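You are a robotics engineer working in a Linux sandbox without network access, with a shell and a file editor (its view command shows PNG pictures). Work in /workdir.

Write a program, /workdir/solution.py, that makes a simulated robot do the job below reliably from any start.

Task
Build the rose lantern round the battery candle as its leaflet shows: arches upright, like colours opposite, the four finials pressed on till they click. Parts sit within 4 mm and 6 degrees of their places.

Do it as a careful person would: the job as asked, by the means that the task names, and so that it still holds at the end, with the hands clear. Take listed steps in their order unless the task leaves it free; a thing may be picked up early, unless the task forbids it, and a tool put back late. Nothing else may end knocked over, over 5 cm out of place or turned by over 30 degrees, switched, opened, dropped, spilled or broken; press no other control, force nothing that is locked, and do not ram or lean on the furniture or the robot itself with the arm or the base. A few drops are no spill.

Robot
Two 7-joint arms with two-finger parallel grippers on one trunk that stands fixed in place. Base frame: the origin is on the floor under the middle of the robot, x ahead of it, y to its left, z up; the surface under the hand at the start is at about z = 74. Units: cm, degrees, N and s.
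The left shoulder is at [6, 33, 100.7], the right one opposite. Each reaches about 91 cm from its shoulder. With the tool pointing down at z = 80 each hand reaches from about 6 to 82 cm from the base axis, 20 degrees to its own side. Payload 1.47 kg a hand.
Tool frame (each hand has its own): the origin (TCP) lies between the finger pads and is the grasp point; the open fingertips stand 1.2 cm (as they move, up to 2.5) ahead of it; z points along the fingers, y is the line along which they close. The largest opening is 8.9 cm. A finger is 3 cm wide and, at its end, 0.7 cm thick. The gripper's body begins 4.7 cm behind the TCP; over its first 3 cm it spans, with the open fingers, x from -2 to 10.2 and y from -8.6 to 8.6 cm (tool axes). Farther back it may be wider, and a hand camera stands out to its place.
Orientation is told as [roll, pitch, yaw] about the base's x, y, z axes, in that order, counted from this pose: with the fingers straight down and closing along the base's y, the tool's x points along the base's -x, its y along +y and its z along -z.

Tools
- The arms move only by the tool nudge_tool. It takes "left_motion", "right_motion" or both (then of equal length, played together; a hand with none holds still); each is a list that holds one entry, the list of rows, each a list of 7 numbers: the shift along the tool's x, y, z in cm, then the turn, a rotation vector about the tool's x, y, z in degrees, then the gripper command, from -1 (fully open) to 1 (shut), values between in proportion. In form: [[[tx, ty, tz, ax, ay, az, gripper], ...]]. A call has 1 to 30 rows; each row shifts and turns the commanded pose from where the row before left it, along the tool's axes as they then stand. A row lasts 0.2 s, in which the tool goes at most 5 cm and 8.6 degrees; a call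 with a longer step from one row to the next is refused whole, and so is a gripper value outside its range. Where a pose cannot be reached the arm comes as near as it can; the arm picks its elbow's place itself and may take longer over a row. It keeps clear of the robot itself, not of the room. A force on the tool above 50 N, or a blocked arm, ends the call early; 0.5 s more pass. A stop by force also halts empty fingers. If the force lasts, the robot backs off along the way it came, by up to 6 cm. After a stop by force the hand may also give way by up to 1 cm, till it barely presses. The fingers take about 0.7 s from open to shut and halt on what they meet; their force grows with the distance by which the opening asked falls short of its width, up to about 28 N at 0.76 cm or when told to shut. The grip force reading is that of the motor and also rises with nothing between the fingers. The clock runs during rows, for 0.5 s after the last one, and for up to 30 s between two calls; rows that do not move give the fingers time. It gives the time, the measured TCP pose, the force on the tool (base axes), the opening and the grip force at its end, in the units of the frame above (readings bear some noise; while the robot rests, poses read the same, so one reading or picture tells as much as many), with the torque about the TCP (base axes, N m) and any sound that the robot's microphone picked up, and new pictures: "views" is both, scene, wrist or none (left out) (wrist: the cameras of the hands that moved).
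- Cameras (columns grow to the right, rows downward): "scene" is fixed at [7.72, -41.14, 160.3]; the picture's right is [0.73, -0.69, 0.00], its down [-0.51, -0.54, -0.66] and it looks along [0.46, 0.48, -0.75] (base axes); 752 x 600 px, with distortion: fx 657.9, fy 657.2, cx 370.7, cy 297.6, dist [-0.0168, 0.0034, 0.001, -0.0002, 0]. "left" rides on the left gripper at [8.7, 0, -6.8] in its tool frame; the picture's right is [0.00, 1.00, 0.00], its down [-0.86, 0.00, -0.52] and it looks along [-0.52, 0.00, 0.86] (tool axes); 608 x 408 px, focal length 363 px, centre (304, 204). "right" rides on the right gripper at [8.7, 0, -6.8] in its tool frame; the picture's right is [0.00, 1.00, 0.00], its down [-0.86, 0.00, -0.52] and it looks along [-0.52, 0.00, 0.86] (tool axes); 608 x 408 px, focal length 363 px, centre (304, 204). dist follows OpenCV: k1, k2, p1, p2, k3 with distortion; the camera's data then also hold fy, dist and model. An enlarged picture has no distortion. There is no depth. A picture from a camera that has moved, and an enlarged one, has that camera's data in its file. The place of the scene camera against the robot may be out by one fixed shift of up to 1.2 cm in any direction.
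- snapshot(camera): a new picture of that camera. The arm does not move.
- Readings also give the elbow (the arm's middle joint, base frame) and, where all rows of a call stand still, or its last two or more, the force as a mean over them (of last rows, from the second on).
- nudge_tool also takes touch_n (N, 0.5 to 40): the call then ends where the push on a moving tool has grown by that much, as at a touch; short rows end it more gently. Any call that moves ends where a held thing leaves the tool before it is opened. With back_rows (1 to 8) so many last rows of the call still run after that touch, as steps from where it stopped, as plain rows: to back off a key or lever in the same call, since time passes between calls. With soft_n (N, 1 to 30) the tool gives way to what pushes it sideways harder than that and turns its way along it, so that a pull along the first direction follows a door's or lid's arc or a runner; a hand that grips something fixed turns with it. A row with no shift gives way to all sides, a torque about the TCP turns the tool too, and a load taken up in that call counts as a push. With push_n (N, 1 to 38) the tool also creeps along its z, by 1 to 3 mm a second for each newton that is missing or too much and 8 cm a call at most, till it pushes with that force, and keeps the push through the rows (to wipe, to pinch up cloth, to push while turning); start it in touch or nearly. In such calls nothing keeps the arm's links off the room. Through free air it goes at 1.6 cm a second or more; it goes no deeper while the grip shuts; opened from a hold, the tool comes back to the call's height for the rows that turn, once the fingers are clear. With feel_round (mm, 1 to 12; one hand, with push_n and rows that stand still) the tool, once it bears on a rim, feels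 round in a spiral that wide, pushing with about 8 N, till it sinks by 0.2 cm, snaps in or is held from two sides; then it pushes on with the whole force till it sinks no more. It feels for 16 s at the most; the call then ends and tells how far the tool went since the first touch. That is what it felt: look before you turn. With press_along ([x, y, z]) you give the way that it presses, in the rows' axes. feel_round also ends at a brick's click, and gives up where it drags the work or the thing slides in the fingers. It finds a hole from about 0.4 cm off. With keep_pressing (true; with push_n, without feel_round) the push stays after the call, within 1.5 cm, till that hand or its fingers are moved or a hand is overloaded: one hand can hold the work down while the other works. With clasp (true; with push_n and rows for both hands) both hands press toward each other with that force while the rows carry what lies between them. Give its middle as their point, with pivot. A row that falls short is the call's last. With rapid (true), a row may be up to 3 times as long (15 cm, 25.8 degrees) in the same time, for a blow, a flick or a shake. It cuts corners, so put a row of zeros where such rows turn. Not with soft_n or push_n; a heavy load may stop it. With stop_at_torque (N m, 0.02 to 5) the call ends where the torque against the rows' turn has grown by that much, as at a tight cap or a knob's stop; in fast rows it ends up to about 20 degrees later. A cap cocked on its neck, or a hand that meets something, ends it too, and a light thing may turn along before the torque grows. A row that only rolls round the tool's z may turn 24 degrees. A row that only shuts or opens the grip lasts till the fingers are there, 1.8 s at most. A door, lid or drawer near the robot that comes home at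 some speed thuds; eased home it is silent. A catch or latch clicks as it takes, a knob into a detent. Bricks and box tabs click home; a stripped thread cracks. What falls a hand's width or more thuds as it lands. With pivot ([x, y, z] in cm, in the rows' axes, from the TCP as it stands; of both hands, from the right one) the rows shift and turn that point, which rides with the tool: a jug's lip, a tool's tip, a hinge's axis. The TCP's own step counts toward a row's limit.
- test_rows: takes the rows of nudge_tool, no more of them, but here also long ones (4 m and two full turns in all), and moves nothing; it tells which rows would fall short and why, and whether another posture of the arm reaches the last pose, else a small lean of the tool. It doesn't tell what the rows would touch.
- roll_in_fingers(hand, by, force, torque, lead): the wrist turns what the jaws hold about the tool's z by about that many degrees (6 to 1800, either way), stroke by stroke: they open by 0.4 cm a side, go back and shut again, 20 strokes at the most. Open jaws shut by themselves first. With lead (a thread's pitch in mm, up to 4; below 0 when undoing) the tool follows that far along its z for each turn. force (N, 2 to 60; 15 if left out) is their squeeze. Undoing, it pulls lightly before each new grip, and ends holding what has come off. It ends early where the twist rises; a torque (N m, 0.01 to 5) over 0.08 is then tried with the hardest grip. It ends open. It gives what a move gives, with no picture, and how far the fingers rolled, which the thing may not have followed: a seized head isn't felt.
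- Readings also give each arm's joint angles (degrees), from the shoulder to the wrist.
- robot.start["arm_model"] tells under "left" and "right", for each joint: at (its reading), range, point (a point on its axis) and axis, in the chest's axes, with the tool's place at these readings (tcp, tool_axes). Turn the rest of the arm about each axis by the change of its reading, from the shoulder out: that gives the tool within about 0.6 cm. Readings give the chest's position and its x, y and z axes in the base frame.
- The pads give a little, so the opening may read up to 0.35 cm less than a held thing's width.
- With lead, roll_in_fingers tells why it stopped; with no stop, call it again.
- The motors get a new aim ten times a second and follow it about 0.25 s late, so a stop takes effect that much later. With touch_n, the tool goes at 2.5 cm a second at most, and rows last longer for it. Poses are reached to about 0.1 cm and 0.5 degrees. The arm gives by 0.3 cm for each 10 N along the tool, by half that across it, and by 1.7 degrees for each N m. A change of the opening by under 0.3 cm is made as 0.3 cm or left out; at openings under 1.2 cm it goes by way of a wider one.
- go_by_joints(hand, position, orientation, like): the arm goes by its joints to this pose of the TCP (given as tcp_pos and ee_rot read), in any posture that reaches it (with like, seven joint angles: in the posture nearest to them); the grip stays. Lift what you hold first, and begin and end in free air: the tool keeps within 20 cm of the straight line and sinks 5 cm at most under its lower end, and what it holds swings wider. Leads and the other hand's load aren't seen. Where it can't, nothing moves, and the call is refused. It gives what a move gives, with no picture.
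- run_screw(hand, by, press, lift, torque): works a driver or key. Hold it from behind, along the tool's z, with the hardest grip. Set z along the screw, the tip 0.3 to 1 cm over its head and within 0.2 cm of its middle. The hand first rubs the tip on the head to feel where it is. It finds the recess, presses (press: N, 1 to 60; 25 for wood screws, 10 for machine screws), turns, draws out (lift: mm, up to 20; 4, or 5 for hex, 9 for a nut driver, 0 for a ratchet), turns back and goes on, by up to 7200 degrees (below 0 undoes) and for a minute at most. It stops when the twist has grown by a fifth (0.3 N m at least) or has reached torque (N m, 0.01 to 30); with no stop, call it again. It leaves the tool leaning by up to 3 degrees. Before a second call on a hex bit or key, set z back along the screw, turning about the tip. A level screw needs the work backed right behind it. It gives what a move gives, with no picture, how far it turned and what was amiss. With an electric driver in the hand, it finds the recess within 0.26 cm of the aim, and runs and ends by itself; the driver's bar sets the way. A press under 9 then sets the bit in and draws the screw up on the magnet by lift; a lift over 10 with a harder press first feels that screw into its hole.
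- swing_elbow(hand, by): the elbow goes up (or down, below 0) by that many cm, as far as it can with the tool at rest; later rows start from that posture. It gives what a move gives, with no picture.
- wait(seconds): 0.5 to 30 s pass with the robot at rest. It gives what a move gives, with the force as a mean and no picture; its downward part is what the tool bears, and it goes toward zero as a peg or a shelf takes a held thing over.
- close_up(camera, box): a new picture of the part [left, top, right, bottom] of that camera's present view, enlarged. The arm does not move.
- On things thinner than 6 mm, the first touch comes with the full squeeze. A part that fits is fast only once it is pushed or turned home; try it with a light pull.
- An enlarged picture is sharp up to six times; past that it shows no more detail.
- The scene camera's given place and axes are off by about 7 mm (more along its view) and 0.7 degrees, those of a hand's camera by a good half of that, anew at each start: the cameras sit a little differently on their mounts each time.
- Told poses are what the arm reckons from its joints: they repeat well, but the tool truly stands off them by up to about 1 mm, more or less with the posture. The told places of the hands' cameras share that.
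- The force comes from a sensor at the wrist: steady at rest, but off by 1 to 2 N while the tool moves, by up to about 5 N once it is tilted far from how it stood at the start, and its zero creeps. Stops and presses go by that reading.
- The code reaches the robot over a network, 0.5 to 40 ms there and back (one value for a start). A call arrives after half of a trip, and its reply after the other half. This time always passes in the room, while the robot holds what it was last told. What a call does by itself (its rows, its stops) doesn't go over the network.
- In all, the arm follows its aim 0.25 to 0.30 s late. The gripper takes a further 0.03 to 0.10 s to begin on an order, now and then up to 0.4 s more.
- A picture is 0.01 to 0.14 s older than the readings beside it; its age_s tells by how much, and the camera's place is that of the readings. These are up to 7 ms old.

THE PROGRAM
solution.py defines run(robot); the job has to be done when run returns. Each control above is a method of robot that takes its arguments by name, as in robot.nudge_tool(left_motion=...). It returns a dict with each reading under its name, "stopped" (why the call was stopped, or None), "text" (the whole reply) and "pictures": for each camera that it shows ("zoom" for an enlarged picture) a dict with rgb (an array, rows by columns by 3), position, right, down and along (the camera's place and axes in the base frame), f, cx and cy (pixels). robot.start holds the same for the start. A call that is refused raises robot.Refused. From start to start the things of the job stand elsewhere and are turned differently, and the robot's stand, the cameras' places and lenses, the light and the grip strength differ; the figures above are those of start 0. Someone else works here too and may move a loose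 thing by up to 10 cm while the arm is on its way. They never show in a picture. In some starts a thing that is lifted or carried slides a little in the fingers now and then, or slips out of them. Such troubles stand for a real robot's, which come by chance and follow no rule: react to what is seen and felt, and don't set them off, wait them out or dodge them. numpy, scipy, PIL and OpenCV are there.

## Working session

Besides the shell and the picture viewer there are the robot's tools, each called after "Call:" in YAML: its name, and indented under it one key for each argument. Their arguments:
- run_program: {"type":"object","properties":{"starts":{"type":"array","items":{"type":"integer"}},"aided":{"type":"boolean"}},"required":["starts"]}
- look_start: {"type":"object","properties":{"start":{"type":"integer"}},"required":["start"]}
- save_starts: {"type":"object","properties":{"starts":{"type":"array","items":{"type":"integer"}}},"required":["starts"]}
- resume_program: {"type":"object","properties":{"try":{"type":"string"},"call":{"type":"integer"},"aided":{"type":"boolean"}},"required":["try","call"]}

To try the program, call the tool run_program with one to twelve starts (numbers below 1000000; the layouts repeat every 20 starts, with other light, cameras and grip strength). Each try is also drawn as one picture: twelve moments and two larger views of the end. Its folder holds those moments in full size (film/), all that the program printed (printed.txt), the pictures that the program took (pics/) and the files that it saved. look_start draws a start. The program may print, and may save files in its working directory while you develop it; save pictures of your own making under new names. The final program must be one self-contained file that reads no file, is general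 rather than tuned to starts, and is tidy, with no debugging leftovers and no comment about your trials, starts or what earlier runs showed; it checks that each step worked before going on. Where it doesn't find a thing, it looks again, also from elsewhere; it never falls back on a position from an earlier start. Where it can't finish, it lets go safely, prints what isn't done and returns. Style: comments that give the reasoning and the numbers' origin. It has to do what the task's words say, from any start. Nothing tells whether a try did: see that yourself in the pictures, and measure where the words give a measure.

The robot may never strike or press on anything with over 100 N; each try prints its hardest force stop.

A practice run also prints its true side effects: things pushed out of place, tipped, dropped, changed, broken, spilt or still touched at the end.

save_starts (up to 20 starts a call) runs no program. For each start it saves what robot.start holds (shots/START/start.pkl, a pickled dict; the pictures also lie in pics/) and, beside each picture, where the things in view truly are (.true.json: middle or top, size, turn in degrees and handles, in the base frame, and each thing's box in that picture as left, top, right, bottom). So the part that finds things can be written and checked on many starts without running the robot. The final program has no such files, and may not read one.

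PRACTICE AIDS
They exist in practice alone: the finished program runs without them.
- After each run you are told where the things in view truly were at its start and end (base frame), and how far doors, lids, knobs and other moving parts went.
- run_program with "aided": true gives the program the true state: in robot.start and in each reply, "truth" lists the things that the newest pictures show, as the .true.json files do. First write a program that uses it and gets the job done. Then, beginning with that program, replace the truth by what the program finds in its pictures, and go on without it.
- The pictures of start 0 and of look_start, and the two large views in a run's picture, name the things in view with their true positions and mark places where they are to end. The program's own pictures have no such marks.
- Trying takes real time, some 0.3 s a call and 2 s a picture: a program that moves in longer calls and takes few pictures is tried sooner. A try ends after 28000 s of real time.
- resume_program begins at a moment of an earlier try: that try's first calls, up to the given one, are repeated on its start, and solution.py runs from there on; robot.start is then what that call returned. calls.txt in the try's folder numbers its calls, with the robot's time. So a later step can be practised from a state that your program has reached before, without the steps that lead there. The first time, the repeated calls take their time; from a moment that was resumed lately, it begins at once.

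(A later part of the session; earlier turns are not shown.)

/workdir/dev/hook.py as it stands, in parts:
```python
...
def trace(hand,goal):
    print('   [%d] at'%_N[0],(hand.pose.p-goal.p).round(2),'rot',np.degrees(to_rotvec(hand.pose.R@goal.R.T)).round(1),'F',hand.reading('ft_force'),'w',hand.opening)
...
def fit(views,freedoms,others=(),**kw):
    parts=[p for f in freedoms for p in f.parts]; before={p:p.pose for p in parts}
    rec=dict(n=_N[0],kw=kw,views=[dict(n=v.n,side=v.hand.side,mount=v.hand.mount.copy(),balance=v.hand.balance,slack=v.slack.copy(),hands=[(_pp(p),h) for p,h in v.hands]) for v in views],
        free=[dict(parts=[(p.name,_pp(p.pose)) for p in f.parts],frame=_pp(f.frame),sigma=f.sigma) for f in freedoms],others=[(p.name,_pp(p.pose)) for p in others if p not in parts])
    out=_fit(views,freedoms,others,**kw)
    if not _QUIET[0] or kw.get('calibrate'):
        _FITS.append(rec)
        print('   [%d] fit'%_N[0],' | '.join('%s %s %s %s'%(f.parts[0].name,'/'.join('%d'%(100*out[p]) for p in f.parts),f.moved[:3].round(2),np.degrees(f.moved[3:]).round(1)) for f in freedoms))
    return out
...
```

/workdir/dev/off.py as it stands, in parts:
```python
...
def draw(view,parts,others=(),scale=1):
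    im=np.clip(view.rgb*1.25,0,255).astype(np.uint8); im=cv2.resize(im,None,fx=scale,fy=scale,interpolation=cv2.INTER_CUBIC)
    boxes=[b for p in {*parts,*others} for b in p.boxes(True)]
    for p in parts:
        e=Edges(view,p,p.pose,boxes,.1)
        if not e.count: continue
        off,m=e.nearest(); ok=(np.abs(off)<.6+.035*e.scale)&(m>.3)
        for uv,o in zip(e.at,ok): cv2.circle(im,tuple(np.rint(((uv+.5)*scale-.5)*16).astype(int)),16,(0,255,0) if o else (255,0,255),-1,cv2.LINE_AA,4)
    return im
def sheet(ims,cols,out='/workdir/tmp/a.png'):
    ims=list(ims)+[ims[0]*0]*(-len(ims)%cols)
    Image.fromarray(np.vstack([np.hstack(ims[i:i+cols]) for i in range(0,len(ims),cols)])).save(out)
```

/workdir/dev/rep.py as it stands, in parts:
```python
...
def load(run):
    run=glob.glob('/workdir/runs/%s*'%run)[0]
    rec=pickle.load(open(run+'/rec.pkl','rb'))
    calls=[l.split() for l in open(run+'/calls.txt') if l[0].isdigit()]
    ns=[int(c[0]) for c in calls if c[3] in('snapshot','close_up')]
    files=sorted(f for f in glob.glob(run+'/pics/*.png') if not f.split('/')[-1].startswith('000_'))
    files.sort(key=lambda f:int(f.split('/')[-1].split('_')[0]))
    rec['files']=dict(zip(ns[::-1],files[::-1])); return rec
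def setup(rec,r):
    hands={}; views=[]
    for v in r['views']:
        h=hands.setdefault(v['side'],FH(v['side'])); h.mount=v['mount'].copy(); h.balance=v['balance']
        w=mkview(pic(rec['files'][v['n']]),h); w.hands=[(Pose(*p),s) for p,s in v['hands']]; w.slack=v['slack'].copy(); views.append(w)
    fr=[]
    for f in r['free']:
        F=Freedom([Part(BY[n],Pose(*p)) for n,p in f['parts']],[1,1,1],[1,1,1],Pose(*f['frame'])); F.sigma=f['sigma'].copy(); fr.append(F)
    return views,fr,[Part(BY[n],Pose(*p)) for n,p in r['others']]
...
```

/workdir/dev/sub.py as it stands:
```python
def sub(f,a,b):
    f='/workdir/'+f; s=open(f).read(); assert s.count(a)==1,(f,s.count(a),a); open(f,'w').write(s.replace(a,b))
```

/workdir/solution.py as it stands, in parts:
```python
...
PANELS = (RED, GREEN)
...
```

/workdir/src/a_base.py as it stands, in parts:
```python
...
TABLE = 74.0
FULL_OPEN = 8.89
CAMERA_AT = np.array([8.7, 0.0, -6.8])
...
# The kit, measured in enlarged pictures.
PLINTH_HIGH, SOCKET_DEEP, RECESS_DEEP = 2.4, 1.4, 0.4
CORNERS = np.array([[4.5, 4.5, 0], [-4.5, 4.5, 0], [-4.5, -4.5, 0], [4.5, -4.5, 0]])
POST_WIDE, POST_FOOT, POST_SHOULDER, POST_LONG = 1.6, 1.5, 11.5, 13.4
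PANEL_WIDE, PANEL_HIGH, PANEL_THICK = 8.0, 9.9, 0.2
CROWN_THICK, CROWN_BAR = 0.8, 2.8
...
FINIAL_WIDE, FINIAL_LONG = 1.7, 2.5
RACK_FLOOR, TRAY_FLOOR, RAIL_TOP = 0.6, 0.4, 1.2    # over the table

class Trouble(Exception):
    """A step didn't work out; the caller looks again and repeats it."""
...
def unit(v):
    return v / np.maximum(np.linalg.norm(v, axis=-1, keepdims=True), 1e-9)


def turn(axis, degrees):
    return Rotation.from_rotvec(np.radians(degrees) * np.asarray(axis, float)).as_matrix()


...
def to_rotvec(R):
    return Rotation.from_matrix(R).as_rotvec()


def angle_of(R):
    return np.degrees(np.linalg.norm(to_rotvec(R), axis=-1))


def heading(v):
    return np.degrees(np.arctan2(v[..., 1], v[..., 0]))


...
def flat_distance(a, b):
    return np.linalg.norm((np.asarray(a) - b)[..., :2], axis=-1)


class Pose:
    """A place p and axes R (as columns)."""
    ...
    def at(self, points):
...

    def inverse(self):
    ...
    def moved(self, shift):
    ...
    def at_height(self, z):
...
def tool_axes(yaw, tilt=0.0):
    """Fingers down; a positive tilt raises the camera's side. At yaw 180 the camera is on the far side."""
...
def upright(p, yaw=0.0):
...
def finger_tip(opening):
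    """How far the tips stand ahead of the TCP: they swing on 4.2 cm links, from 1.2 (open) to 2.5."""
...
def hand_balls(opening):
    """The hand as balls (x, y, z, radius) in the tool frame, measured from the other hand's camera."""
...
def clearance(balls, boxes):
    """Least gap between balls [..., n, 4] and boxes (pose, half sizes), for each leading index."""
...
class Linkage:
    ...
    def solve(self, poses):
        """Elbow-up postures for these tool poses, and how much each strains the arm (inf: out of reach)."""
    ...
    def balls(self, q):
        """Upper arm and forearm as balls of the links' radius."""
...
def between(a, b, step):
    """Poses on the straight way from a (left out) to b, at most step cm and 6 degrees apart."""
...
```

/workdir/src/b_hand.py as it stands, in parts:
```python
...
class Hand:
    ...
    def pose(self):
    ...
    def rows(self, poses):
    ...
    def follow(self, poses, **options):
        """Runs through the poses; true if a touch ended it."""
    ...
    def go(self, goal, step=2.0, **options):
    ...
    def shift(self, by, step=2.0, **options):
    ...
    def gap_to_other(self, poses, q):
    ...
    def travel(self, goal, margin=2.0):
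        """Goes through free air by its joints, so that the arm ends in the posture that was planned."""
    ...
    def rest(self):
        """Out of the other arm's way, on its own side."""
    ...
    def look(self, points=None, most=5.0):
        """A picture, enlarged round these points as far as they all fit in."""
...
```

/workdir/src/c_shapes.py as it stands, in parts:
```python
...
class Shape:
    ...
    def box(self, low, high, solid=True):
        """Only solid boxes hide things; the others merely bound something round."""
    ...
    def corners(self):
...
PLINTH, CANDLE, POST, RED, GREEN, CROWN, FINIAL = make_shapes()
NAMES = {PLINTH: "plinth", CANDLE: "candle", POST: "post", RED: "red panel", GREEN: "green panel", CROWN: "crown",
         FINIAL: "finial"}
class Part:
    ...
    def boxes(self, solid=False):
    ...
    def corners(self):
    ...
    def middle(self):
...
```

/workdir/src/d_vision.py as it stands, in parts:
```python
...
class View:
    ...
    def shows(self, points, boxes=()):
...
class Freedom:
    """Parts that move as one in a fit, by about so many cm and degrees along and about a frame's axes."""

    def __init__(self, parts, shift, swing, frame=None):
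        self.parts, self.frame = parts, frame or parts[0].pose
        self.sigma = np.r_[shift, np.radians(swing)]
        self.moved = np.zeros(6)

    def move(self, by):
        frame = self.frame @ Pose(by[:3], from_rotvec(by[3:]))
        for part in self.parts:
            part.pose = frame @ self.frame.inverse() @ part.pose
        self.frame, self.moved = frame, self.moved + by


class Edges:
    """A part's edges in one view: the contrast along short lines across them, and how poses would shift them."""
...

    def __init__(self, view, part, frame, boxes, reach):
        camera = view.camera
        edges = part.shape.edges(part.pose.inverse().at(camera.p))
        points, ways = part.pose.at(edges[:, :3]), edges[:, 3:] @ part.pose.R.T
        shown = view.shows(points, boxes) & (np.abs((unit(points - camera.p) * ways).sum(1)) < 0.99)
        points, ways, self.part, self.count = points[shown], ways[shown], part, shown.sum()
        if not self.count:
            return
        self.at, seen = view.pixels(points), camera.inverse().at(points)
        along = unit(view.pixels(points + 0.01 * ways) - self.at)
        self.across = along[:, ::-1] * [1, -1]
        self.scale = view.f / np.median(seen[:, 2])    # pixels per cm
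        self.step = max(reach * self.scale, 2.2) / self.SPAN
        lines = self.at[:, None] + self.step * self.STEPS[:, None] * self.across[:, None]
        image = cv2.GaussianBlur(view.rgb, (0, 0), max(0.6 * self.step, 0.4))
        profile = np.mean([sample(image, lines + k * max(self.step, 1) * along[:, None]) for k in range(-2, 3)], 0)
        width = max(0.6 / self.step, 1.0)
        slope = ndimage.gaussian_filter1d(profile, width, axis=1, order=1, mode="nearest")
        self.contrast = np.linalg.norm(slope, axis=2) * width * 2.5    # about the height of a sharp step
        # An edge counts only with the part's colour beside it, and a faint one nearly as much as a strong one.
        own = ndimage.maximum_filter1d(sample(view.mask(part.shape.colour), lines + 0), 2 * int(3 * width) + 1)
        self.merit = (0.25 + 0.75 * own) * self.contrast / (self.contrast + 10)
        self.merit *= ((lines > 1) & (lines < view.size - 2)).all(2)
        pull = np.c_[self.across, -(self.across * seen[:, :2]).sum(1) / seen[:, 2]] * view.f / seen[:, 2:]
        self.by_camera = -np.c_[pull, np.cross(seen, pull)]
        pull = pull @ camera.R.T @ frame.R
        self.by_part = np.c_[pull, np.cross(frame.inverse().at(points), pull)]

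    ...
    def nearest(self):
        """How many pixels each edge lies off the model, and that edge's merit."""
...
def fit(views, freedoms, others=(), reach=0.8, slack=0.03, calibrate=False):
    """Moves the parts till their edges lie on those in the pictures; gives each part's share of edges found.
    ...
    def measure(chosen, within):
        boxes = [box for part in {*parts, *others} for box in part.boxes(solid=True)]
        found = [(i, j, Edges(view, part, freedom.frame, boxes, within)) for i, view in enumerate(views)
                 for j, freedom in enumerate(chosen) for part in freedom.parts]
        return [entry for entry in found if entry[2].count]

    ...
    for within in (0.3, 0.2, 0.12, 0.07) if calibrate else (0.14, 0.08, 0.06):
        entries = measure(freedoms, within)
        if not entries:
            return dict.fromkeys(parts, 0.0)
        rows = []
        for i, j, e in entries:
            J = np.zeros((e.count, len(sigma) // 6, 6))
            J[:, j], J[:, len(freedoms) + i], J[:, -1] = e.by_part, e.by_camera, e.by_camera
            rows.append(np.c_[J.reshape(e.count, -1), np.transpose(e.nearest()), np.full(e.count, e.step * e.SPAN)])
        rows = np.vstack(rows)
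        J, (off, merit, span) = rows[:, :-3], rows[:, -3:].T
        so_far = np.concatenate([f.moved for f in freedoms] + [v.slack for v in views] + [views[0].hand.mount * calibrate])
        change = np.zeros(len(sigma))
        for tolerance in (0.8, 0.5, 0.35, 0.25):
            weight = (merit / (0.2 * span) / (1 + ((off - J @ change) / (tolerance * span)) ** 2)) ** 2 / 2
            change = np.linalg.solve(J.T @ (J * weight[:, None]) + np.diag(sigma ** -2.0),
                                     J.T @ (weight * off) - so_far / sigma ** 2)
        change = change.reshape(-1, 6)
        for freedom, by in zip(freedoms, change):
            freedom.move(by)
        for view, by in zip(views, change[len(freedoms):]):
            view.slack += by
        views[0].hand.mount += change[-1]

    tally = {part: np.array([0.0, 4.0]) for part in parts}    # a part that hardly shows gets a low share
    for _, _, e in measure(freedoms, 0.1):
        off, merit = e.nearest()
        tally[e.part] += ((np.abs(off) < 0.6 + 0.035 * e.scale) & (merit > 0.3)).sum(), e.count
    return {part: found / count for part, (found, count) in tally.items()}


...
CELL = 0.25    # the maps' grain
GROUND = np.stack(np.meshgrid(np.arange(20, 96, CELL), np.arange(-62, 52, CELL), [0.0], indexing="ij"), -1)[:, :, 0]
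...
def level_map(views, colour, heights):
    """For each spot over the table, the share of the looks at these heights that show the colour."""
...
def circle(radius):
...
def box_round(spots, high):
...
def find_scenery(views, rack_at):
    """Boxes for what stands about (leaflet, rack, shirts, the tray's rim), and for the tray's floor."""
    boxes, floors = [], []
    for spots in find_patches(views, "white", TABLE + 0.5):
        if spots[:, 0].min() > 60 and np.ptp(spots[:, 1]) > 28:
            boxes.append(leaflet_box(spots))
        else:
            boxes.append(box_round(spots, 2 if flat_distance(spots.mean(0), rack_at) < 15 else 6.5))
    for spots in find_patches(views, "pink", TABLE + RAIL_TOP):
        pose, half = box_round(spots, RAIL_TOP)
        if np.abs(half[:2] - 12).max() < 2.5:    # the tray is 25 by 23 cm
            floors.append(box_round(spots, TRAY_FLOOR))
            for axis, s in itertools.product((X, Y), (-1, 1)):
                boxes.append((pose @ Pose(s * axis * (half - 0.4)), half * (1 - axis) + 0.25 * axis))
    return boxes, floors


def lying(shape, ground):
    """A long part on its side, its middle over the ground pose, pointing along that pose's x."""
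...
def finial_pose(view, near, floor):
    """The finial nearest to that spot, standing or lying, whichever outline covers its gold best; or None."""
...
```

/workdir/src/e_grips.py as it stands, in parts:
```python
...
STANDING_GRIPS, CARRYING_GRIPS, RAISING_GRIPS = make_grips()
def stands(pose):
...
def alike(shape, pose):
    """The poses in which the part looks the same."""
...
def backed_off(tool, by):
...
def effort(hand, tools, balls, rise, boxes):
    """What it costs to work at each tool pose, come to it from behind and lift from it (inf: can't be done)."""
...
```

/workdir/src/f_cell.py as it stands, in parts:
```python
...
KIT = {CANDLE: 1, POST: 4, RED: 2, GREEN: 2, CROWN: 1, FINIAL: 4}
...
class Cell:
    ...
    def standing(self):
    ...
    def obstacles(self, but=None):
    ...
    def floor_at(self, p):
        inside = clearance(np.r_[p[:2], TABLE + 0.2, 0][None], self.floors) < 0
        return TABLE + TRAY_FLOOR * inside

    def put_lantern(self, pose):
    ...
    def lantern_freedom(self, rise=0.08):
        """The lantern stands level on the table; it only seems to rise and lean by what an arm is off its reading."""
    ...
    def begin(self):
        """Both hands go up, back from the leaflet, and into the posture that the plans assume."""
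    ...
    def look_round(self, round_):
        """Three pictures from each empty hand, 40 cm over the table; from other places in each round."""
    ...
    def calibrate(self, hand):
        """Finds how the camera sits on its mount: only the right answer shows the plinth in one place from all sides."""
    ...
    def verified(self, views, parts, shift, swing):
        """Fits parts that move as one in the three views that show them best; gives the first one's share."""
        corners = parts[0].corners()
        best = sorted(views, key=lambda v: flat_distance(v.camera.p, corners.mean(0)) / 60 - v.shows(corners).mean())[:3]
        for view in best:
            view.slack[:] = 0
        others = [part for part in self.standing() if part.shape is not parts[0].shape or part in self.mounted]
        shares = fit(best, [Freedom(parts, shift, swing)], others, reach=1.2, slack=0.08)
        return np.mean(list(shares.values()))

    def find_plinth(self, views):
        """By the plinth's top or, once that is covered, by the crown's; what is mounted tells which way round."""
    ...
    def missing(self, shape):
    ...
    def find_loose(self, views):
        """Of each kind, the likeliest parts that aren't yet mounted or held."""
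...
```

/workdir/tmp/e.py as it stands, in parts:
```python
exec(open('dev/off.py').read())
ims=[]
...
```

```bash
cd /workdir && sed -i 's/print(.   \[%d\] t=%s.%(_N\[0\],o.get(.time_s.)),n,o\[.stopped.\],extra)/print("   [%d]"%_N[0],n,(o["stopped"] or "").replace("the force on the tool changed by as much as was asked; the commanded pose now lies on the row'"'"'s line, as far along as the tool got","TOUCH"),extra or "")/' dev/hook.py && grep -n TOUCH dev/hook.py; cut -c1-170 runs/014_start4/printed.txt | head -42; python dev/rep.py 014_start4 57 59 64 119 126 137 
```

```text
18:            if n not in('test_rows','snapshot','close_up') and (o['stopped'] or extra): print("   [%d]"%_N[0],n,(o["stopped"] or "").replace("the force on the tool changed by as much as was asked; the commanded pose now lies on the row's line, as far along as the tool got","TOUCH"),extra or "")
== [48] t=68.5 add candle
   pick right candle(67.0,-27.5,74.2|0) tool yaw -89 tilt 0
   [52] fit candle 87 [0.01 0.04 0.03] [-0.1  0.1  0. ]
   [57] fit plinth 94 [ 0.21 -0.14  0.  ] [-0.  -0.  -0.1] | candle 65 [-0.35 -0.01  0.31] [-2.6 -3.6  0. ]
   [59] fit plinth 97 [ 0.02 -0.04 -0.  ] [-0. -0. -0.] | candle 67 [ 0.05 -0.01  0.02] [-0.6 -1.4  0. ]
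   [61] fit plinth 96 [-0.03  0.02 -0.02] [0. 0. 0.] | candle 75 [-0.1   0.   -0.06] [ 0.2  4.1 -0. ]
   [63] fit plinth 96 [ 0.04  0.01 -0.02] [-0. -0.  0.] | candle 70 [0.04 0.   0.01] [-0.4 -0.5 -0. ]
   [65] at [ 0.03 -0.    0.28] rot [-0.   0.1 -0. ] F [-0.1 -0.1 -0.1] w 3.77
   [66] at [ 0.03 -0.    0.29] rot [-0.   0.1 -0. ] F [-0.1 -0.1  0. ] w 3.77
   [67] t=94.9 nudge_tool stopped in row 12 (right hand): the force on the tool changed by as much as was asked; the commanded pose now lies on the row's line, as far alo
   [67] at [ 0.05  0.14 -0.02] rot [-0.   0.1 -0. ] F [ 0.3 -0.1  0.7] w 3.77
   [70] fit plinth 95 [-0.06 -0.01 -0.06] [-0. -0. -0.] | candle 80 [-0.22 -0.12  0.03] [-1.5 -0.2 -0. ]
   mounted candle share 0.80 [-0.28 -0.13  0.07] [-1.5 -0.2  0. ]
== [70] t=97.4 add post
   pick left post(70.2,17.1,74.3|0) tool yaw -180 tilt 0
   [75] fit post 88 [0.76 0.07 0.03] [-0.  -1.3  0.2]
   [77] fit post 95 [-0.05 -0.01  0.14] [-0.1 -0.5 -0.1]
   [82] fit plinth 95/75 [-0.15  0.18 -0.01] [-0.1 -0.1  0. ] | post 94 [ 0.09  0.   -0.07] [-0.1  1.7 -0.1]
   [84] fit plinth 95/77 [-0.    0.08  0.01] [-0.  -0.2  0.1] | post 92 [-0.02  0.02 -0.02] [ 0.1 -0.1 -0.1]
   [86] at [-0.02 -0.03  0.92] rot [ 0.1 -0.1  0.2] F [-0.2 -0.1 -0.1] w 1.6
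   [87] at [-0.01 -0.04  0.24] rot [ 0.  -0.1 -0.3] F [ 0.1 -0.5 -0.4] w 1.6
   [88] t=126.3 nudge_tool stopped in row 14 (left hand): the force on the tool changed by as much as was asked; the commanded pose now lies on the row's line, as far alo
   [88] at [ 0.01  0.06 -0.12] rot [-0.2  0.  -0.3] F [-0.1 -0.6  0. ] w 1.6
   [91] fit plinth 96/51 [-0.02 -0.07 -0.03] [ 0.  -0.2  0. ] | post 92 [-0.02  0.01 -0.  ] [ 0.3  0.  -0.1]
   mounted post share 0.93 [ 0.05 -0.01  0.04] [ 0.3  0.1 -0.1]
== [91] t=129.2 add post
   pick left post(65.0,16.9,74.5|0) tool yaw -179 tilt 0
   [94] fit post 97 [ 0.59 -0.06  0.08] [-0.2 -1.6 -0.2]
   [96] fit post 97 [-0.01 -0.01  0.06] [-0.  -0.2 -0.3]
   [102] fit plinth 96/44/50 [-0.    0.03 -0.04] [-0.   0.1 -0. ] | post 92 [-0.09  0.02 -0.04] [-0.1  2.4  0. ]
   [104] fit plinth 97/44/37 [0.05 0.02 0.04] [-0. -0.  0.] | post 90 [ 0.13  0.   -0.09] [-0.1 -0.5 -0.2]
   [106] at [-0.06  0.03  0.84] rot [-0.1  0.1  0.1] F [-1.1 -1.2 -0.3] w 1.6
   [107] at [-0.04  0.05  0.28] rot [-0.  -0.   0.2] F [-0.5 -0.9  0.2] w 1.6
   [108] t=156.0 nudge_tool stopped in row 15 (left hand): the force on the tool changed by as much as was asked; the commanded pose now lies on the row's line, as far al
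   [108] at [-0.03  0.04 -0.15] rot [ 0.  -0.1  0.2] F [-0.9 -0.6  0.7] w 1.6
   [111] fit plinth 93/40/73 [-0.02 -0.01  0.01] [-0.1 -0.1 -0. ] | post 91 [ 0.03 -0.01 -0.13] [ 0.  -0.3  0.1]
   mounted post share 0.91 [ 0.04 -0.03 -0.1 ] [ 0.1 -0.3  0.1]
== [111] t=159.5 add post
   pick left post(60.0,16.9,74.4|0) tool yaw -180 tilt 0
   [114] fit post 87 [ 0.29 -0.17  0.04] [-0.7 -0.7  0.7]
   [119] fit plinth 93/78/25/93 [-0.02 -0.08 -0.01] [-0.1 -0.1  0.1] | post 90 [ 0.06 -0.04 -0.22] [-0.2  0.7 -0.2]
   [121] at [-0.03 -0.02  0.86] rot [0.2 0.1 0.2] F [ 0.1 -0.3 -0.7] w 1.6
[57] plinth 94 [ 0.21 -0.14  0.  ] [-0.  -0.  -0.1] | candle 65 [-0.35 -0.01  0.31] [-2.6 -3.6  0. ]
[59] plinth 97 [ 0.02 -0.04 -0.  ] [-0. -0. -0.] | candle 67 [ 0.05 -0.01  0.02] [-0.6 -1.4  0. ]
[119] plinth 93/78/25/93 [-0.02 -0.08 -0.01] [-0.1 -0.1  0.1] | post 90 [ 0.06 -0.04 -0.22] [-0.2  0.7 -0.2]
[126] plinth 94/41/65/91 [-0.01  0.03  0.03] [-0.  -0.2  0.1] | post 94 [ 0.06 -0.02 -0.06] [-0.1 -0.5  0.2]
[137] plinth 94/22/75/60/90 [ 0.18 -0.16 -0.  ] [-0.1  0.  -0.2] | post 92 [-0.02 -0.05 -0.25] [-0.1  1.1 -0.5]
```

View /workdir/tmp/a.png

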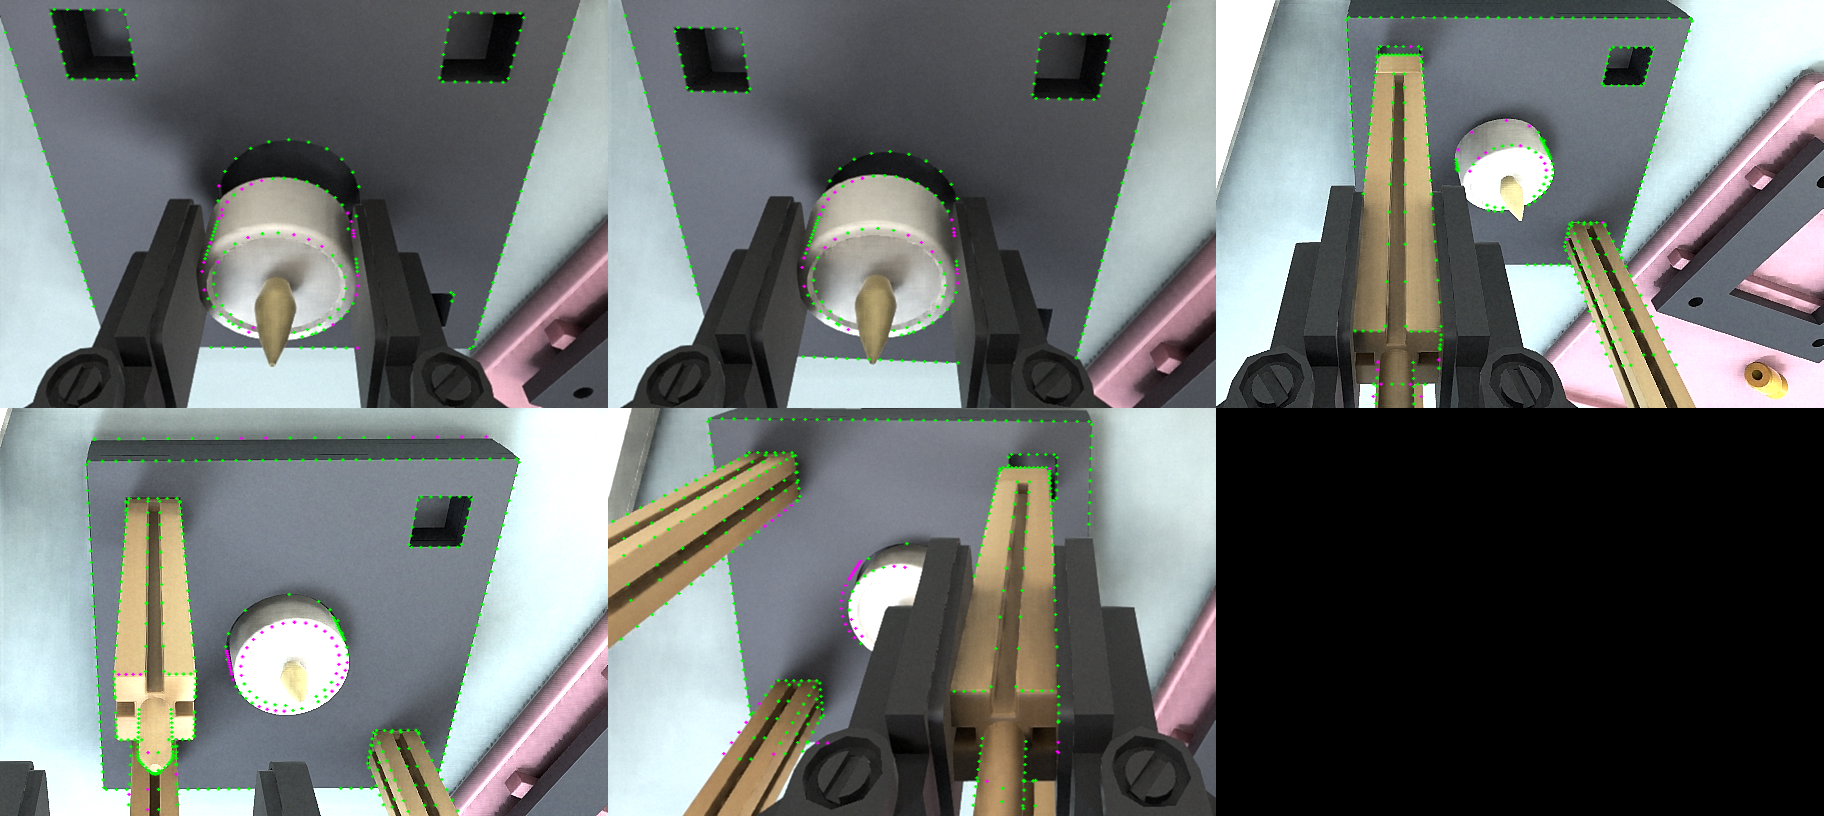

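```bash
cd /workdir && python - <<'EOF'
import sys; sys.path.insert(0,'dev')
from sub import sub
sub('src/a_base.py','2.4, 1.4, 0.4','2.4, 1.6, 0.5')
sub('src/a_base.py','1.6, 1.5, 11.5, 13.4','1.6, 1.6, 11.6, 13.4')
EOF
cat > dev/m4.py <<'EOF'
from rep import *
np.set_printoptions(suppress=True,precision=3)
rec=load('014_start4'); ims=[]
for r in rec['fits']:
    if r['n'] not in (75,77,94,96,114,130): continue
    views,fr,o=setup(rec,r); p=fr[0].parts[0]; p.pose=upright(np.r_[p.pose.p[:2],74.6],p.pose.yaw)
    for q in o:
        if q.shape is POST and q.pose.p[1]>14: q.pose=q.pose.at_height(74.6)
    f=Freedom([p],[.3,.3,.05],[.4,.4,5]); s=fit(views,[f],o)[p]
    print(r['n'],s,p.pose.p,np.degrees(f.moved[3:]),views[0].slack[:3]); ims.append(draw(views[0],[p],o))
sheet(ims,3)
EOF
python dev/m4.py
```

```text
75 0.8497109826589595 [69.902 17.028 74.609] [0.045 0.382 0.183] [-0.    -0.004  0.001]
77 0.8604651162790697 [69.844 17.013 74.603] [0.006 0.108 0.088] [0.    0.003 0.004]
94 0.861271676300578 [64.835 17.023 74.591] [ 0.006  0.092 -0.341] [ 0.001 -0.    -0.004]
96 0.8670520231213873 [64.823 17.022 74.588] [ 0.008  0.052 -0.213] [ 0.     0.005 -0.001]
114 0.861271676300578 [59.87  17.052 74.573] [0.006 0.102 0.034] [ 0.002  0.004 -0.009]
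130 0.7964071856287425 [55.084 16.932 74.56 ] [ 0.038 -0.138 -0.201] [-0.001  0.004 -0.014]
```

View /workdir/tmp/a.png

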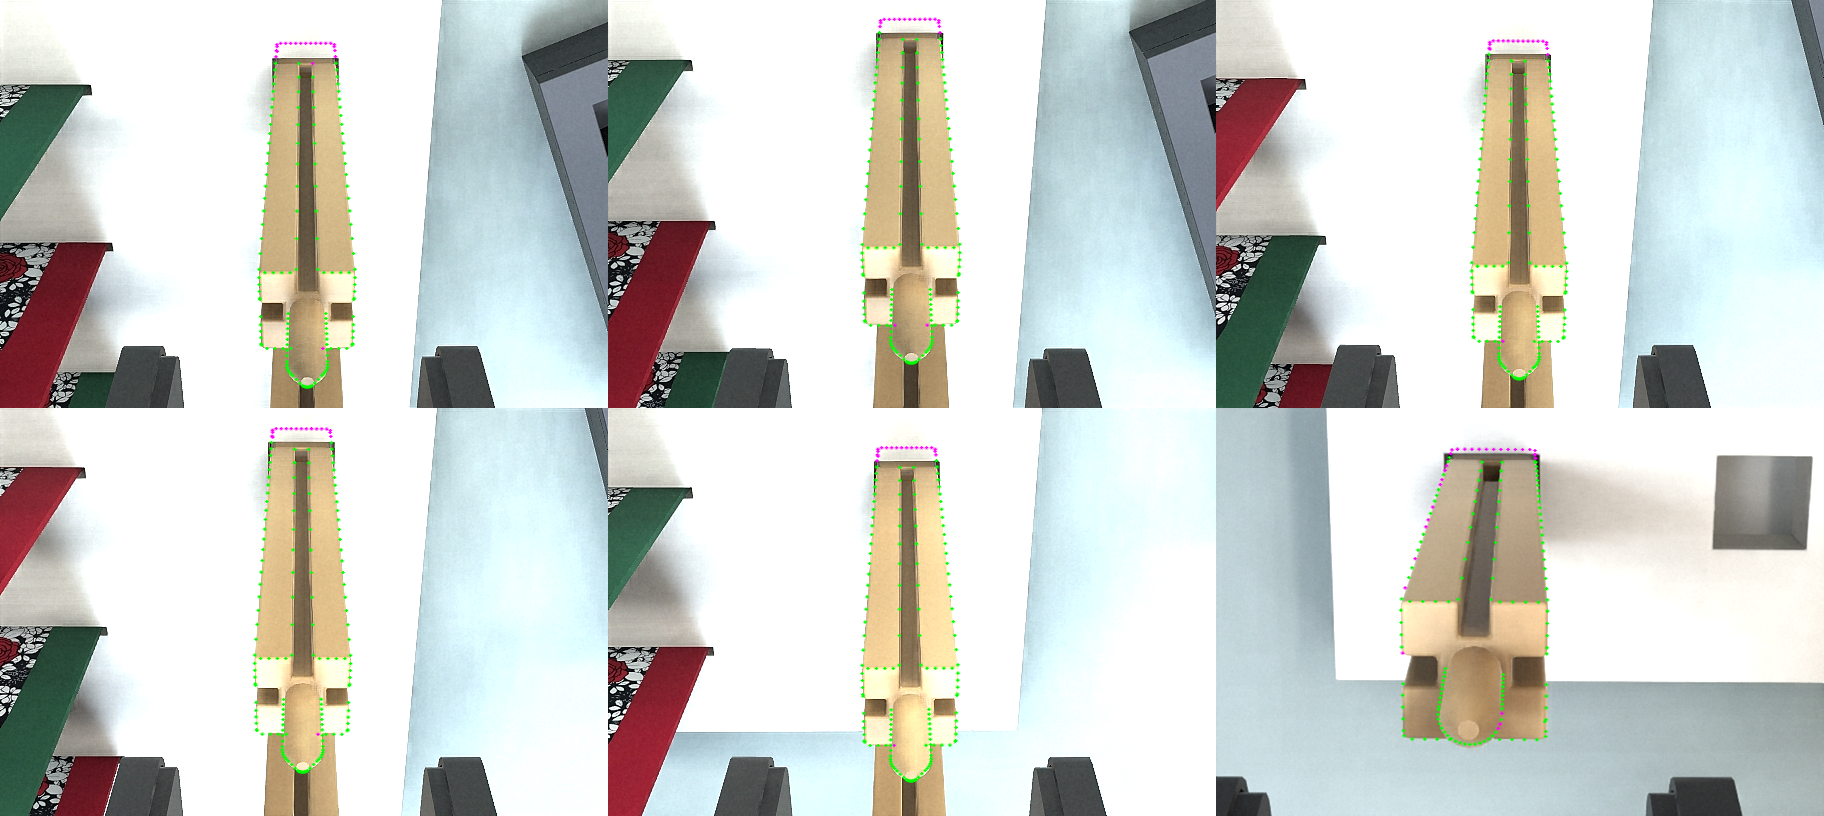

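```bash
cd /workdir && python - <<'EOF'
import sys; sys.path.insert(0,'dev')
from sub import sub
sub('src/a_base.py','RACK_FLOOR, TRAY_FLOOR, RAIL_TOP = 0.6, 0.4, 1.2    # over the table','RACK_FLOOR, RACK_TOP, TRAY_FLOOR, RAIL_TOP = 0.6, 2.0, 0.4, 1.2    # over the table')
sub('src/d_vision.py','''    """Parts that move as one in a fit, by about so many cm and degrees along and about a frame's axes."""

    def __init__(self, parts, shift, swing, frame=None):
        self.parts, self.frame = parts, frame or parts[0].pose
''','''    """Parts that move as one in a fit, by about so many cm and degrees along and about a frame's axes."""

    def __init__(self, parts, shift, swing, frame=None, above=0.0):
        self.parts, self.frame = parts, frame or parts[0].pose
        self.above = above    # edges under this height may be hidden in the rack
''')
sub('src/d_vision.py','''    def __init__(self, view, part, frame, boxes, reach):
        camera = view.camera
''','''    def __init__(self, view, part, freedom, boxes, reach):
        camera, frame = view.camera, freedom.frame
''')
sub('src/d_vision.py','''        shown = view.shows(points, boxes) & (np.abs((unit(points - camera.p) * ways).sum(1)) < 0.99)
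''','''        shown = view.shows(points, boxes) & (points[:, 2] > freedom.above) \\
            & (np.abs((unit(points - camera.p) * ways).sum(1)) < 0.99)
''')
sub('src/d_vision.py','Edges(view, part, freedom.frame, boxes, within)','Edges(view, part, freedom, boxes, within)')
sub('src/d_vision.py','''            rows.append(np.c_[J.reshape(e.count, -1), np.transpose(e.nearest()), np.full(e.count, e.step * e.SPAN)])
''','''            off, merit = e.nearest()
            merit = merit * min(np.sqrt(40 / e.count), 1)    # the points of one part err together
            rows.append(np.c_[J.reshape(e.count, -1), off, merit, np.full(e.count, e.step * e.SPAN)])
''')
sub('src/d_vision.py','''        else:
            boxes.append(box_round(spots, 2 if flat_distance(spots.mean(0), rack_at) < 15 else 6.5))
''','''        elif flat_distance(spots.mean(0), rack_at) < 15:
            boxes.append(box_round(spots, RACK_TOP))
            floors.append(box_round(spots, RACK_FLOOR))
        else:
            boxes.append(box_round(spots, 6.5))
''')
sub('src/d_vision.py',"and for the tray's floor.","and for the rack's and tray's floors.")
sub('src/f_cell.py','''        inside = clearance(np.r_[p[:2], TABLE + 0.2, 0][None], self.floors) < 0
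        return TABLE + TRAY_FLOOR * inside
''','''        spot = np.r_[p[:2], TABLE + 0.2, 0][None]
        return TABLE + max([2 * box[1][2] for box in self.floors if clearance(spot, [box]) < 0], default=0)
''')
sub('src/f_cell.py','''        shares = fit(best, [Freedom(parts, shift, swing)], others, reach=1.2, slack=0.08)
''','''        above = (TABLE + RACK_TOP) * (parts[0].shape in RACKED and stands(parts[0].pose))
        shares = fit(best, [Freedom(parts, shift, swing, above=above)], others, reach=1.2, slack=0.08)
''')
sub('src/c_shapes.py','''NAMES = {''','''PANELS, RACKED = (RED, GREEN), (POST, RED, GREEN)
NAMES = {''')
sub('dev/off.py','Edges(view,p,p.pose,boxes,.1)','Edges(view,p,Freedom([p],[1]*3,[1]*3),boxes,.1)')
sub('dev/hook.py','sigma=f.sigma)','sigma=f.sigma,above=f.above)')
sub('dev/rep.py',"F.sigma=f['sigma'].copy();","F.sigma=f['sigma'].copy(); F.above=f.get('above',0);")
EOF
cat > src/g_job.py <<'EOF'


# ---------------------------------------------------------------- the job

SHOULDER = POST_SHOULDER - SOCKET_DEEP    # the crown's seat, over the plinth's top
SIDES = [turn(Z, a) for a in (0, 90, 180, 270)]
PLACES = {CANDLE: [Pose(-RECESS_DEEP * Z)],
          POST: [Pose(corner - SOCKET_DEEP * Z) for corner in CORNERS],
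          RED: [Pose(R @ (4.5 * Y), R) for R in SIDES],
          GREEN: [Pose(R @ (4.5 * Y), R) for R in SIDES],
          CROWN: [Pose(SHOULDER * Z)],
          FINIAL: [Pose(corner + (SHOULDER + CROWN_THICK) * Z) for corner in CORNERS]}
PIN = POST_LONG - POST_SHOULDER
# How far over its seat a part meets the opening that it has to find.
MOUTH = {CANDLE: RECESS_DEEP, POST: SOCKET_DEEP, RED: SHOULDER, GREEN: SHOULDER, CROWN: PIN, FINIAL: PIN - CROWN_THICK}


class Builder(Cell):
    """Takes the parts and sets them in."""

    def open_places(self, shape):
        taken = [slot.p for part, slot in self.mounted.items() if part.shape is shape or {part.shape, shape} == {*PANELS}]
        places = [slot for slot in PLACES[shape] if all(flat_distance(slot.p, p) > 1 for p in taken)]
        if shape is RED and taken:    # like colours opposite
            places = [slot for slot in places if flat_distance(slot.p, -taken[0]) < 1]
        return places

    def seats(self, shape):
        return [pose for slot in self.open_places(shape) for pose in alike(shape, slot)]

    @staticmethod
    def hover(shape):
        return MOUTH[shape] + (PIN + 0.4 if shape in PANELS else 0.9)

    def choose(self, parts, grips, targets, rise, extra=0.0):
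        """The easiest hand, part and grip with which one of the targets can be served: (cost, hand, part, pose, grip)."""
        options = [(np.inf, None, None, None, None)]
        for hand, grip in itertools.product(self.hands, grips):
            here = []
            for part in parts:
                poses = alike(part.shape, part.pose)
                cost = effort(hand, [pose @ grip.pose for pose in poses], grip.balls, 5, self.obstacles(part))
                here.append((cost.min(), part, poses[cost.argmin()]))
            cost, part, pose = min(here, key=lambda entry: entry[0])
            if np.isfinite(cost):
                there = effort(hand, [t @ grip.pose for t in targets], grip.balls, rise, self.obstacles(part)) + extra
                options.append((cost + there.min() + grip.cost, hand, part, pose, grip))
        return min(options, key=lambda entry: entry[0])

    def resting(self, part):
        """A part at rest stands or lies level on what is under it; only a panel leans, by 2 degrees, in its slot."""
        floor = self.floor_at(part.middle)
        if part.shape is CROWN and part.pose.p[2] > (floor + TABLE + RAIL_TOP) / 2:
            floor = TABLE + RAIL_TOP
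        if not stands(part.pose):
            part.pose = lying(part.shape, upright(np.r_[part.middle[:2], floor], heading(part.pose.R[:, 2])))
            return Freedom([part], [0.3, 0.3, 0.03], [0.1, 0.4, 5], upright(part.middle, heading(part.pose.R[:, 2])))
        top = part.pose.at(2 * part.pose.inverse().at(part.middle))
        part.pose = upright(np.r_[top[:2], floor], part.pose.yaw)
        yaw = 0.01 if part.shape in (CANDLE, FINIAL) else 5
        return Freedom([part], [0.3, 0.3, 0.03], [2 if part.shape in PANELS else 0.3, 0.3, yaw],
                       Pose(top, part.pose.R), (TABLE + RACK_TOP) * (part.shape in RACKED))

    def pick(self, hand, part, pose, grip):
        """Looks once more from just short of the part, takes it and lifts it."""
        part.pose = pose
        hand.other.rest()
        hand.grip(grip.opening)
        back = max(finger_tip(grip.opening) - grip.pose.inverse().at(part.shape.corners())[:, 2].min() + 1.3, 4)
        for _ in range(3):
            before = part.pose @ grip.pose
            hand.travel(backed_off(before, back))
            share = fit([hand.look(part.corners())], [self.resting(part)], self.standing())[part]
            if share < 0.5:
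                raise Trouble(f"the {part.name} isn't where it was seen")
            tool = part.pose @ grip.pose
            if np.linalg.norm(tool.p - before.p) < 0.5 and angle_of(tool.R.T @ before.R) < 6:
                break
        if hand.follow(between(hand.aim, backed_off(tool, back - 1), 0.4)
                       + between(backed_off(tool, back - 1), tool, 0.4), touch_n=7):
            hand.go(backed_off(tool, back))
            raise Trouble(f"the fingers met something on their way to the {part.name}")
        hand.grip(0)
        if not max(grip.width - 0.4, 0.08) < hand.opening < grip.width + 0.3:
            hand.grip(grip.opening)
            hand.go(backed_off(tool, back))
            raise Trouble(f"the fingers didn't get the {part.name}")
        self.loose.remove(part)
        hand.load, hand.hold, hand.held = part, grip.pose.inverse(), grip
        if hand.shift(2.6 * Z, 0.5, touch_n=12):
            raise Trouble(f"the {part.name} is caught on something")

    @staticmethod
    def in_hand(hand, play):
        """The pads fix a part across them; along them it may have slid or turned."""
        hand.load.pose = hand.pose @ hand.hold
        roll = 1.0 if hand.load.shape in (CROWN, CANDLE, FINIAL) else 0.3
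        return Freedom([hand.load], [0.3 * play, 0.04, 0.3 * play], [roll, 4 * play, 0.4], hand.pose @ Pose(Z))

    def observe(self, hand, points):
        """Brings the other hand's camera to where it sees the held part from the side."""
        other, across, target = hand.other, hand.pose.R[:, 1], points.mean(0)
        best = 1.0 if hand.load.shape in RACKED else 0.7    # the fingers hide a small part from straight across
        tools, costs = [], []
        for bearing, slope, away in itertools.product(range(0, 360, 15), (38, 50, 60), (25, 32, 40)):
            R = tool_axes(bearing + 180, slope - 69)    # the target shows 10 degrees above the picture's middle
            eye = target + away * turn(Z, bearing) @ turn(Y, -slope) @ X
            facing = abs(turn(Z, bearing)[:, 0] @ across)
            if facing > 0.4:
                tools.append(Pose(eye - R @ CAMERA_AT, R))
                costs.append(4 * abs(best - facing) + slope / 30 + away / 15)
        cost = effort(other, tools, other.balls() + [0, 0, 0, 1.6], 1, self.obstacles()) + costs
        cost[other.gap_to_other(tools, other.arm.solve(tools)[0]) < 6] = np.inf
        for i in np.argsort(cost)[:6]:
            try:
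                if np.isfinite(cost[i]):
                    other.travel(tools[i])
                    return True
            except Trouble:
                continue
        return False

    def measure(self, hand, views):
        """Fits the held part and the lantern together. It counts as having slid only if that fits clearly better."""
        part, start, fits = hand.load, self.plinth.pose, []
        for play in (0.2, 1):
            self.plinth.pose = start
            for view in views:
                view.slack[:] = 0
            shares = fit(views, [self.lantern_freedom(), self.in_hand(hand, play)], self.loose,
                         slack=[0.04, 0.15][:len(views)])
            fits.append((shares[part] - 0.1 * play, shares, part.pose, self.plinth.pose))
            if shares[part] > 0.85:
                break
        _, shares, pose, plinth = max(fits, key=lambda entry: entry[0])
        if np.mean([shares[p] for p in self.lantern()]) < 0.35:
            raise Trouble("the lantern isn't where it was seen")
        if shares[part] < 0.3:
            raise Trouble(f"the {part.name} can't be made out in the fingers")
        hand.hold, self.plinth.pose = hand.pose.inverse() @ pose, plinth

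    def line_up(self, hand, seat, watched):
        """Measures the held part against the lantern in the same pictures and corrects, till they agree."""
        part, shape = hand.load, hand.load.shape
        mouth = np.vstack([CORNERS * 1.25, CORNERS * 1.25 + PIN * Z]) + (seat.p[2] + MOUTH[shape]) * Z
        for i in range(4):
            part.pose = hand.pose @ hand.hold
            points = np.vstack([part.corners(), self.plinth.pose.at(mouth)])
            if watched and i == 0:
                watched = self.observe(hand, points)
            self.measure(hand, [h.look(points) for h in (hand, hand.other)[:1 + watched]])
            goal = self.plinth.pose @ seat @ hand.hold.inverse()
            over = goal.moved(self.hover(shape) * Z)
            if np.linalg.norm(over.p - hand.pose.p) < 0.3 and angle_of(over.R.T @ hand.pose.R) < 1:
                break
            hand.go(over, 0.5)
        return goal

    def lower(self, hand, goal, mouth):
        """Lowers the part till it touches, slowly where it may; gives its height over the seat."""
        hand.go(goal.moved((mouth + 0.5) * Z), 0.3)
        trace(hand, goal)
        for height, step in ((max(mouth - 0.5, 0.3), 0.07), (0.3, 0.3), (-0.6, 0.06)):
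            if hand.go(goal.moved(height * Z), step, touch_n=7):
                break
        trace(hand, goal)
        return hand.pose.p[2] - goal.p[2]

    def release(self, hand):
        part, grip = hand.load, hand.held
        part.pose, hand.load = hand.pose @ hand.hold, None
        hand.grip(grip.opening)
        back = max(finger_tip(grip.opening) - hand.hold.at(part.shape.corners())[:, 2].min() + 1.3, 4)
        hand.go(backed_off(hand.aim, back), 1.0)
        return part

    def press_home(self, hand, goal):
        for force in (12, 22, 32):
            hand.go(goal.moved(-1.2 * Z), 0.05, touch_n=force)
            trace(hand, goal)
            print(self.reply["text"])

    def mount(self, hand):
        shape = hand.load.shape
        seats = self.seats(shape)
        cost = effort(hand, [self.plinth.pose @ seat @ hand.hold.inverse() for seat in seats], hand.held.balls,
                      self.hover(shape), self.obstacles())
        if not np.isfinite(cost.min()):
            raise Trouble(f"no place for the {hand.load.name} is in reach")
        seat = seats[cost.argmin()]
        hand.other.rest()
        hand.travel((self.plinth.pose @ seat @ hand.hold.inverse()).moved(self.hover(shape) * Z))
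        for attempt in range(3):
            goal = self.line_up(hand, seat, shape in PANELS or attempt > 0)
            if self.lower(hand, goal, MOUTH[shape]) < (0.7 if shape is FINIAL else 0.3):
                break
            hand.go(goal.moved(self.hover(shape) * Z), 0.5)
        else:
            raise Trouble(f"the {hand.load.name} doesn't go in")
        if shape is FINIAL:
            self.press_home(hand, goal)
        part = self.release(hand)
        lantern = self.lantern_freedom()
        part.pose = self.plinth.pose @ seat
        share = fit([hand.look(np.vstack([self.plinth.corners(), part.corners()]))],
                    [lantern, Freedom([part], [0.1, 0.1, 0.1], [1, 1, 1.5])], self.loose)[part]
        off = (self.plinth.pose @ seat).inverse() @ part.pose
        self.mounted[part] = seat
        print('   mounted', part.name, 'share %.2f' % share, off.p.round(2), np.degrees(to_rotvec(off.R)).round(1))

    def free_spots(self):
        """Bare places on the table before the robot, the roomiest first, well apart."""
        room = ndimage.distance_transform_edt(self.bare > 0.6) * CELL
        near = (np.abs(GROUND[..., 0] - 46) < 10) & (np.abs(GROUND[..., 1]) < 34) & (room > 3.5)
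        spots = GROUND[near][::5] + TABLE * Z
        room = np.minimum(room[near][::5], clearance(np.c_[spots + Z, 0 * spots[:, :1]][:, None], self.obstacles()[2:]))
        room = np.minimum(room, 9) - flat_distance(spots, [46, 0, 0]) / 15
        chosen = []
        while len(chosen) < 6 and len(room) and room.max() > 2:
            chosen.append(spots[room.argmax()])
            room[flat_distance(spots, chosen[-1]) < 7] = 0
        return chosen

    def set_down(self, hand, targets, extra=0.0):
        """Puts the held part on the easiest of these places."""
        tools = [target @ hand.hold.inverse() for target in targets]
        cost = effort(hand, tools, hand.held.balls, 3, self.obstacles()) + extra
        if not np.isfinite(cost.min()):
            raise Trouble(f"there is no room to put the {hand.load.name} down")
        goal = tools[cost.argmin()]
        hand.travel(goal.moved(3 * Z))
        hand.go(goal.moved(0.8 * Z), 0.5)
        hand.go(goal.moved(-0.4 * Z), 0.06, touch_n=3)
        trace(hand, goal)
        self.loose.append(self.release(hand))

    def examine(self, part):
        """A close look at a finial, to see whether it stands or which way it lies."""
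        spot, options = part.middle, []
        for hand, yaw, tilt in itertools.product(self.hands, range(0, 360, 30), (15, 30, 45)):
            R = tool_axes(yaw, tilt)
            options.append((hand, Pose(spot - 8 * R[:, 2] - 1.5 * R[:, 0], R), abs(tilt - 25) / 30))
        cost = np.concatenate([effort(hand, [tool for h, tool, _ in options if h is hand], hand_balls(FULL_OPEN) + [0, 0, 0, 1.5],
                                      0, self.obstacles()) for hand in self.hands]) + [c for _, _, c in options]
        if not np.isfinite(cost.min()):
            raise Trouble("a finial is out of reach")
        hand, tool, _ = options[cost.argmin()]
        hand.other.rest()
        hand.grip(FULL_OPEN)
        hand.travel(tool)
        view = hand.look(spot + circle(3))
        pose = finial_pose(view, spot, self.floor_at(spot))
        if pose is None:
            raise Trouble("a finial isn't where it was seen")
        part.pose = pose
        if fit([view], [self.resting(part)], self.standing(), reach=0.3)[part] < 0.5:
            raise Trouble("a finial can't be made out")

    def stand_up(self, part):
        """Stands a lying finial on the table; first lays it down elsewhere if the hand can't get at it from its tip."""
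        for _ in range(3):
            self.examine(part)
            if stands(part.pose):
                return
            spots = self.free_spots()
            targets, extra = [upright(p, yaw) for p in spots for yaw in range(0, 360, 30)], 0.0
            cost, hand, *how = self.choose([part], RAISING_GRIPS[FINIAL], targets, 3)
            if cost > 6:
                targets = [lying(FINIAL, target) for target in targets]
                grip = RAISING_GRIPS[FINIAL][0]
                extra = np.min([effort(h, [t @ grip.pose for t in targets], grip.balls, 5, self.obstacles(part))
                                for h in self.hands], 0)
                cost, hand, *how = self.choose([part], CARRYING_GRIPS[FINIAL], targets, 3, extra)
            if not hand:
                raise Trouble("a finial can't be reached")
            self.pick(hand, *how)
            self.set_down(hand, targets, extra)
        self.examine(part)

    def add(self, shape):
        hand = next((hand for hand in self.hands if hand.load), None)
        if not hand:
            parts = [part for part in self.loose if part.shape is shape]
            if not parts:
                raise Trouble(f"no {NAMES[shape]} is to be seen")
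            if shape is FINIAL:
                parts = [min(parts, key=lambda part: part.pose.p[0])]
                self.stand_up(parts[0])
            cost, hand, *how = self.choose(parts, STANDING_GRIPS[shape],
                                           [self.plinth.pose @ seat for seat in self.seats(shape)], self.hover(shape))
            if not hand:
                raise Trouble(f"no {NAMES[shape]} can be reached")
            self.pick(hand, *how)
        self.mount(hand)

    def prepare(self):
        self.begin()
        views = self.look_round(0)
        self.find_plinth(views)
        self.find_loose(views)
        for hand in reversed(self.hands):
            self.calibrate(hand)
        self.find_loose(views)
        self.bare = level_map(views, "teal", [TABLE])


def run(robot):
    job = Builder(robot)
    job.prepare()
    for shape, count in KIT.items():
        while job.missing(shape):
            job.add(shape)
    for hand in job.hands:
        hand.rest()
EOF
python dev/mk.py
```

```text
(no output)
```

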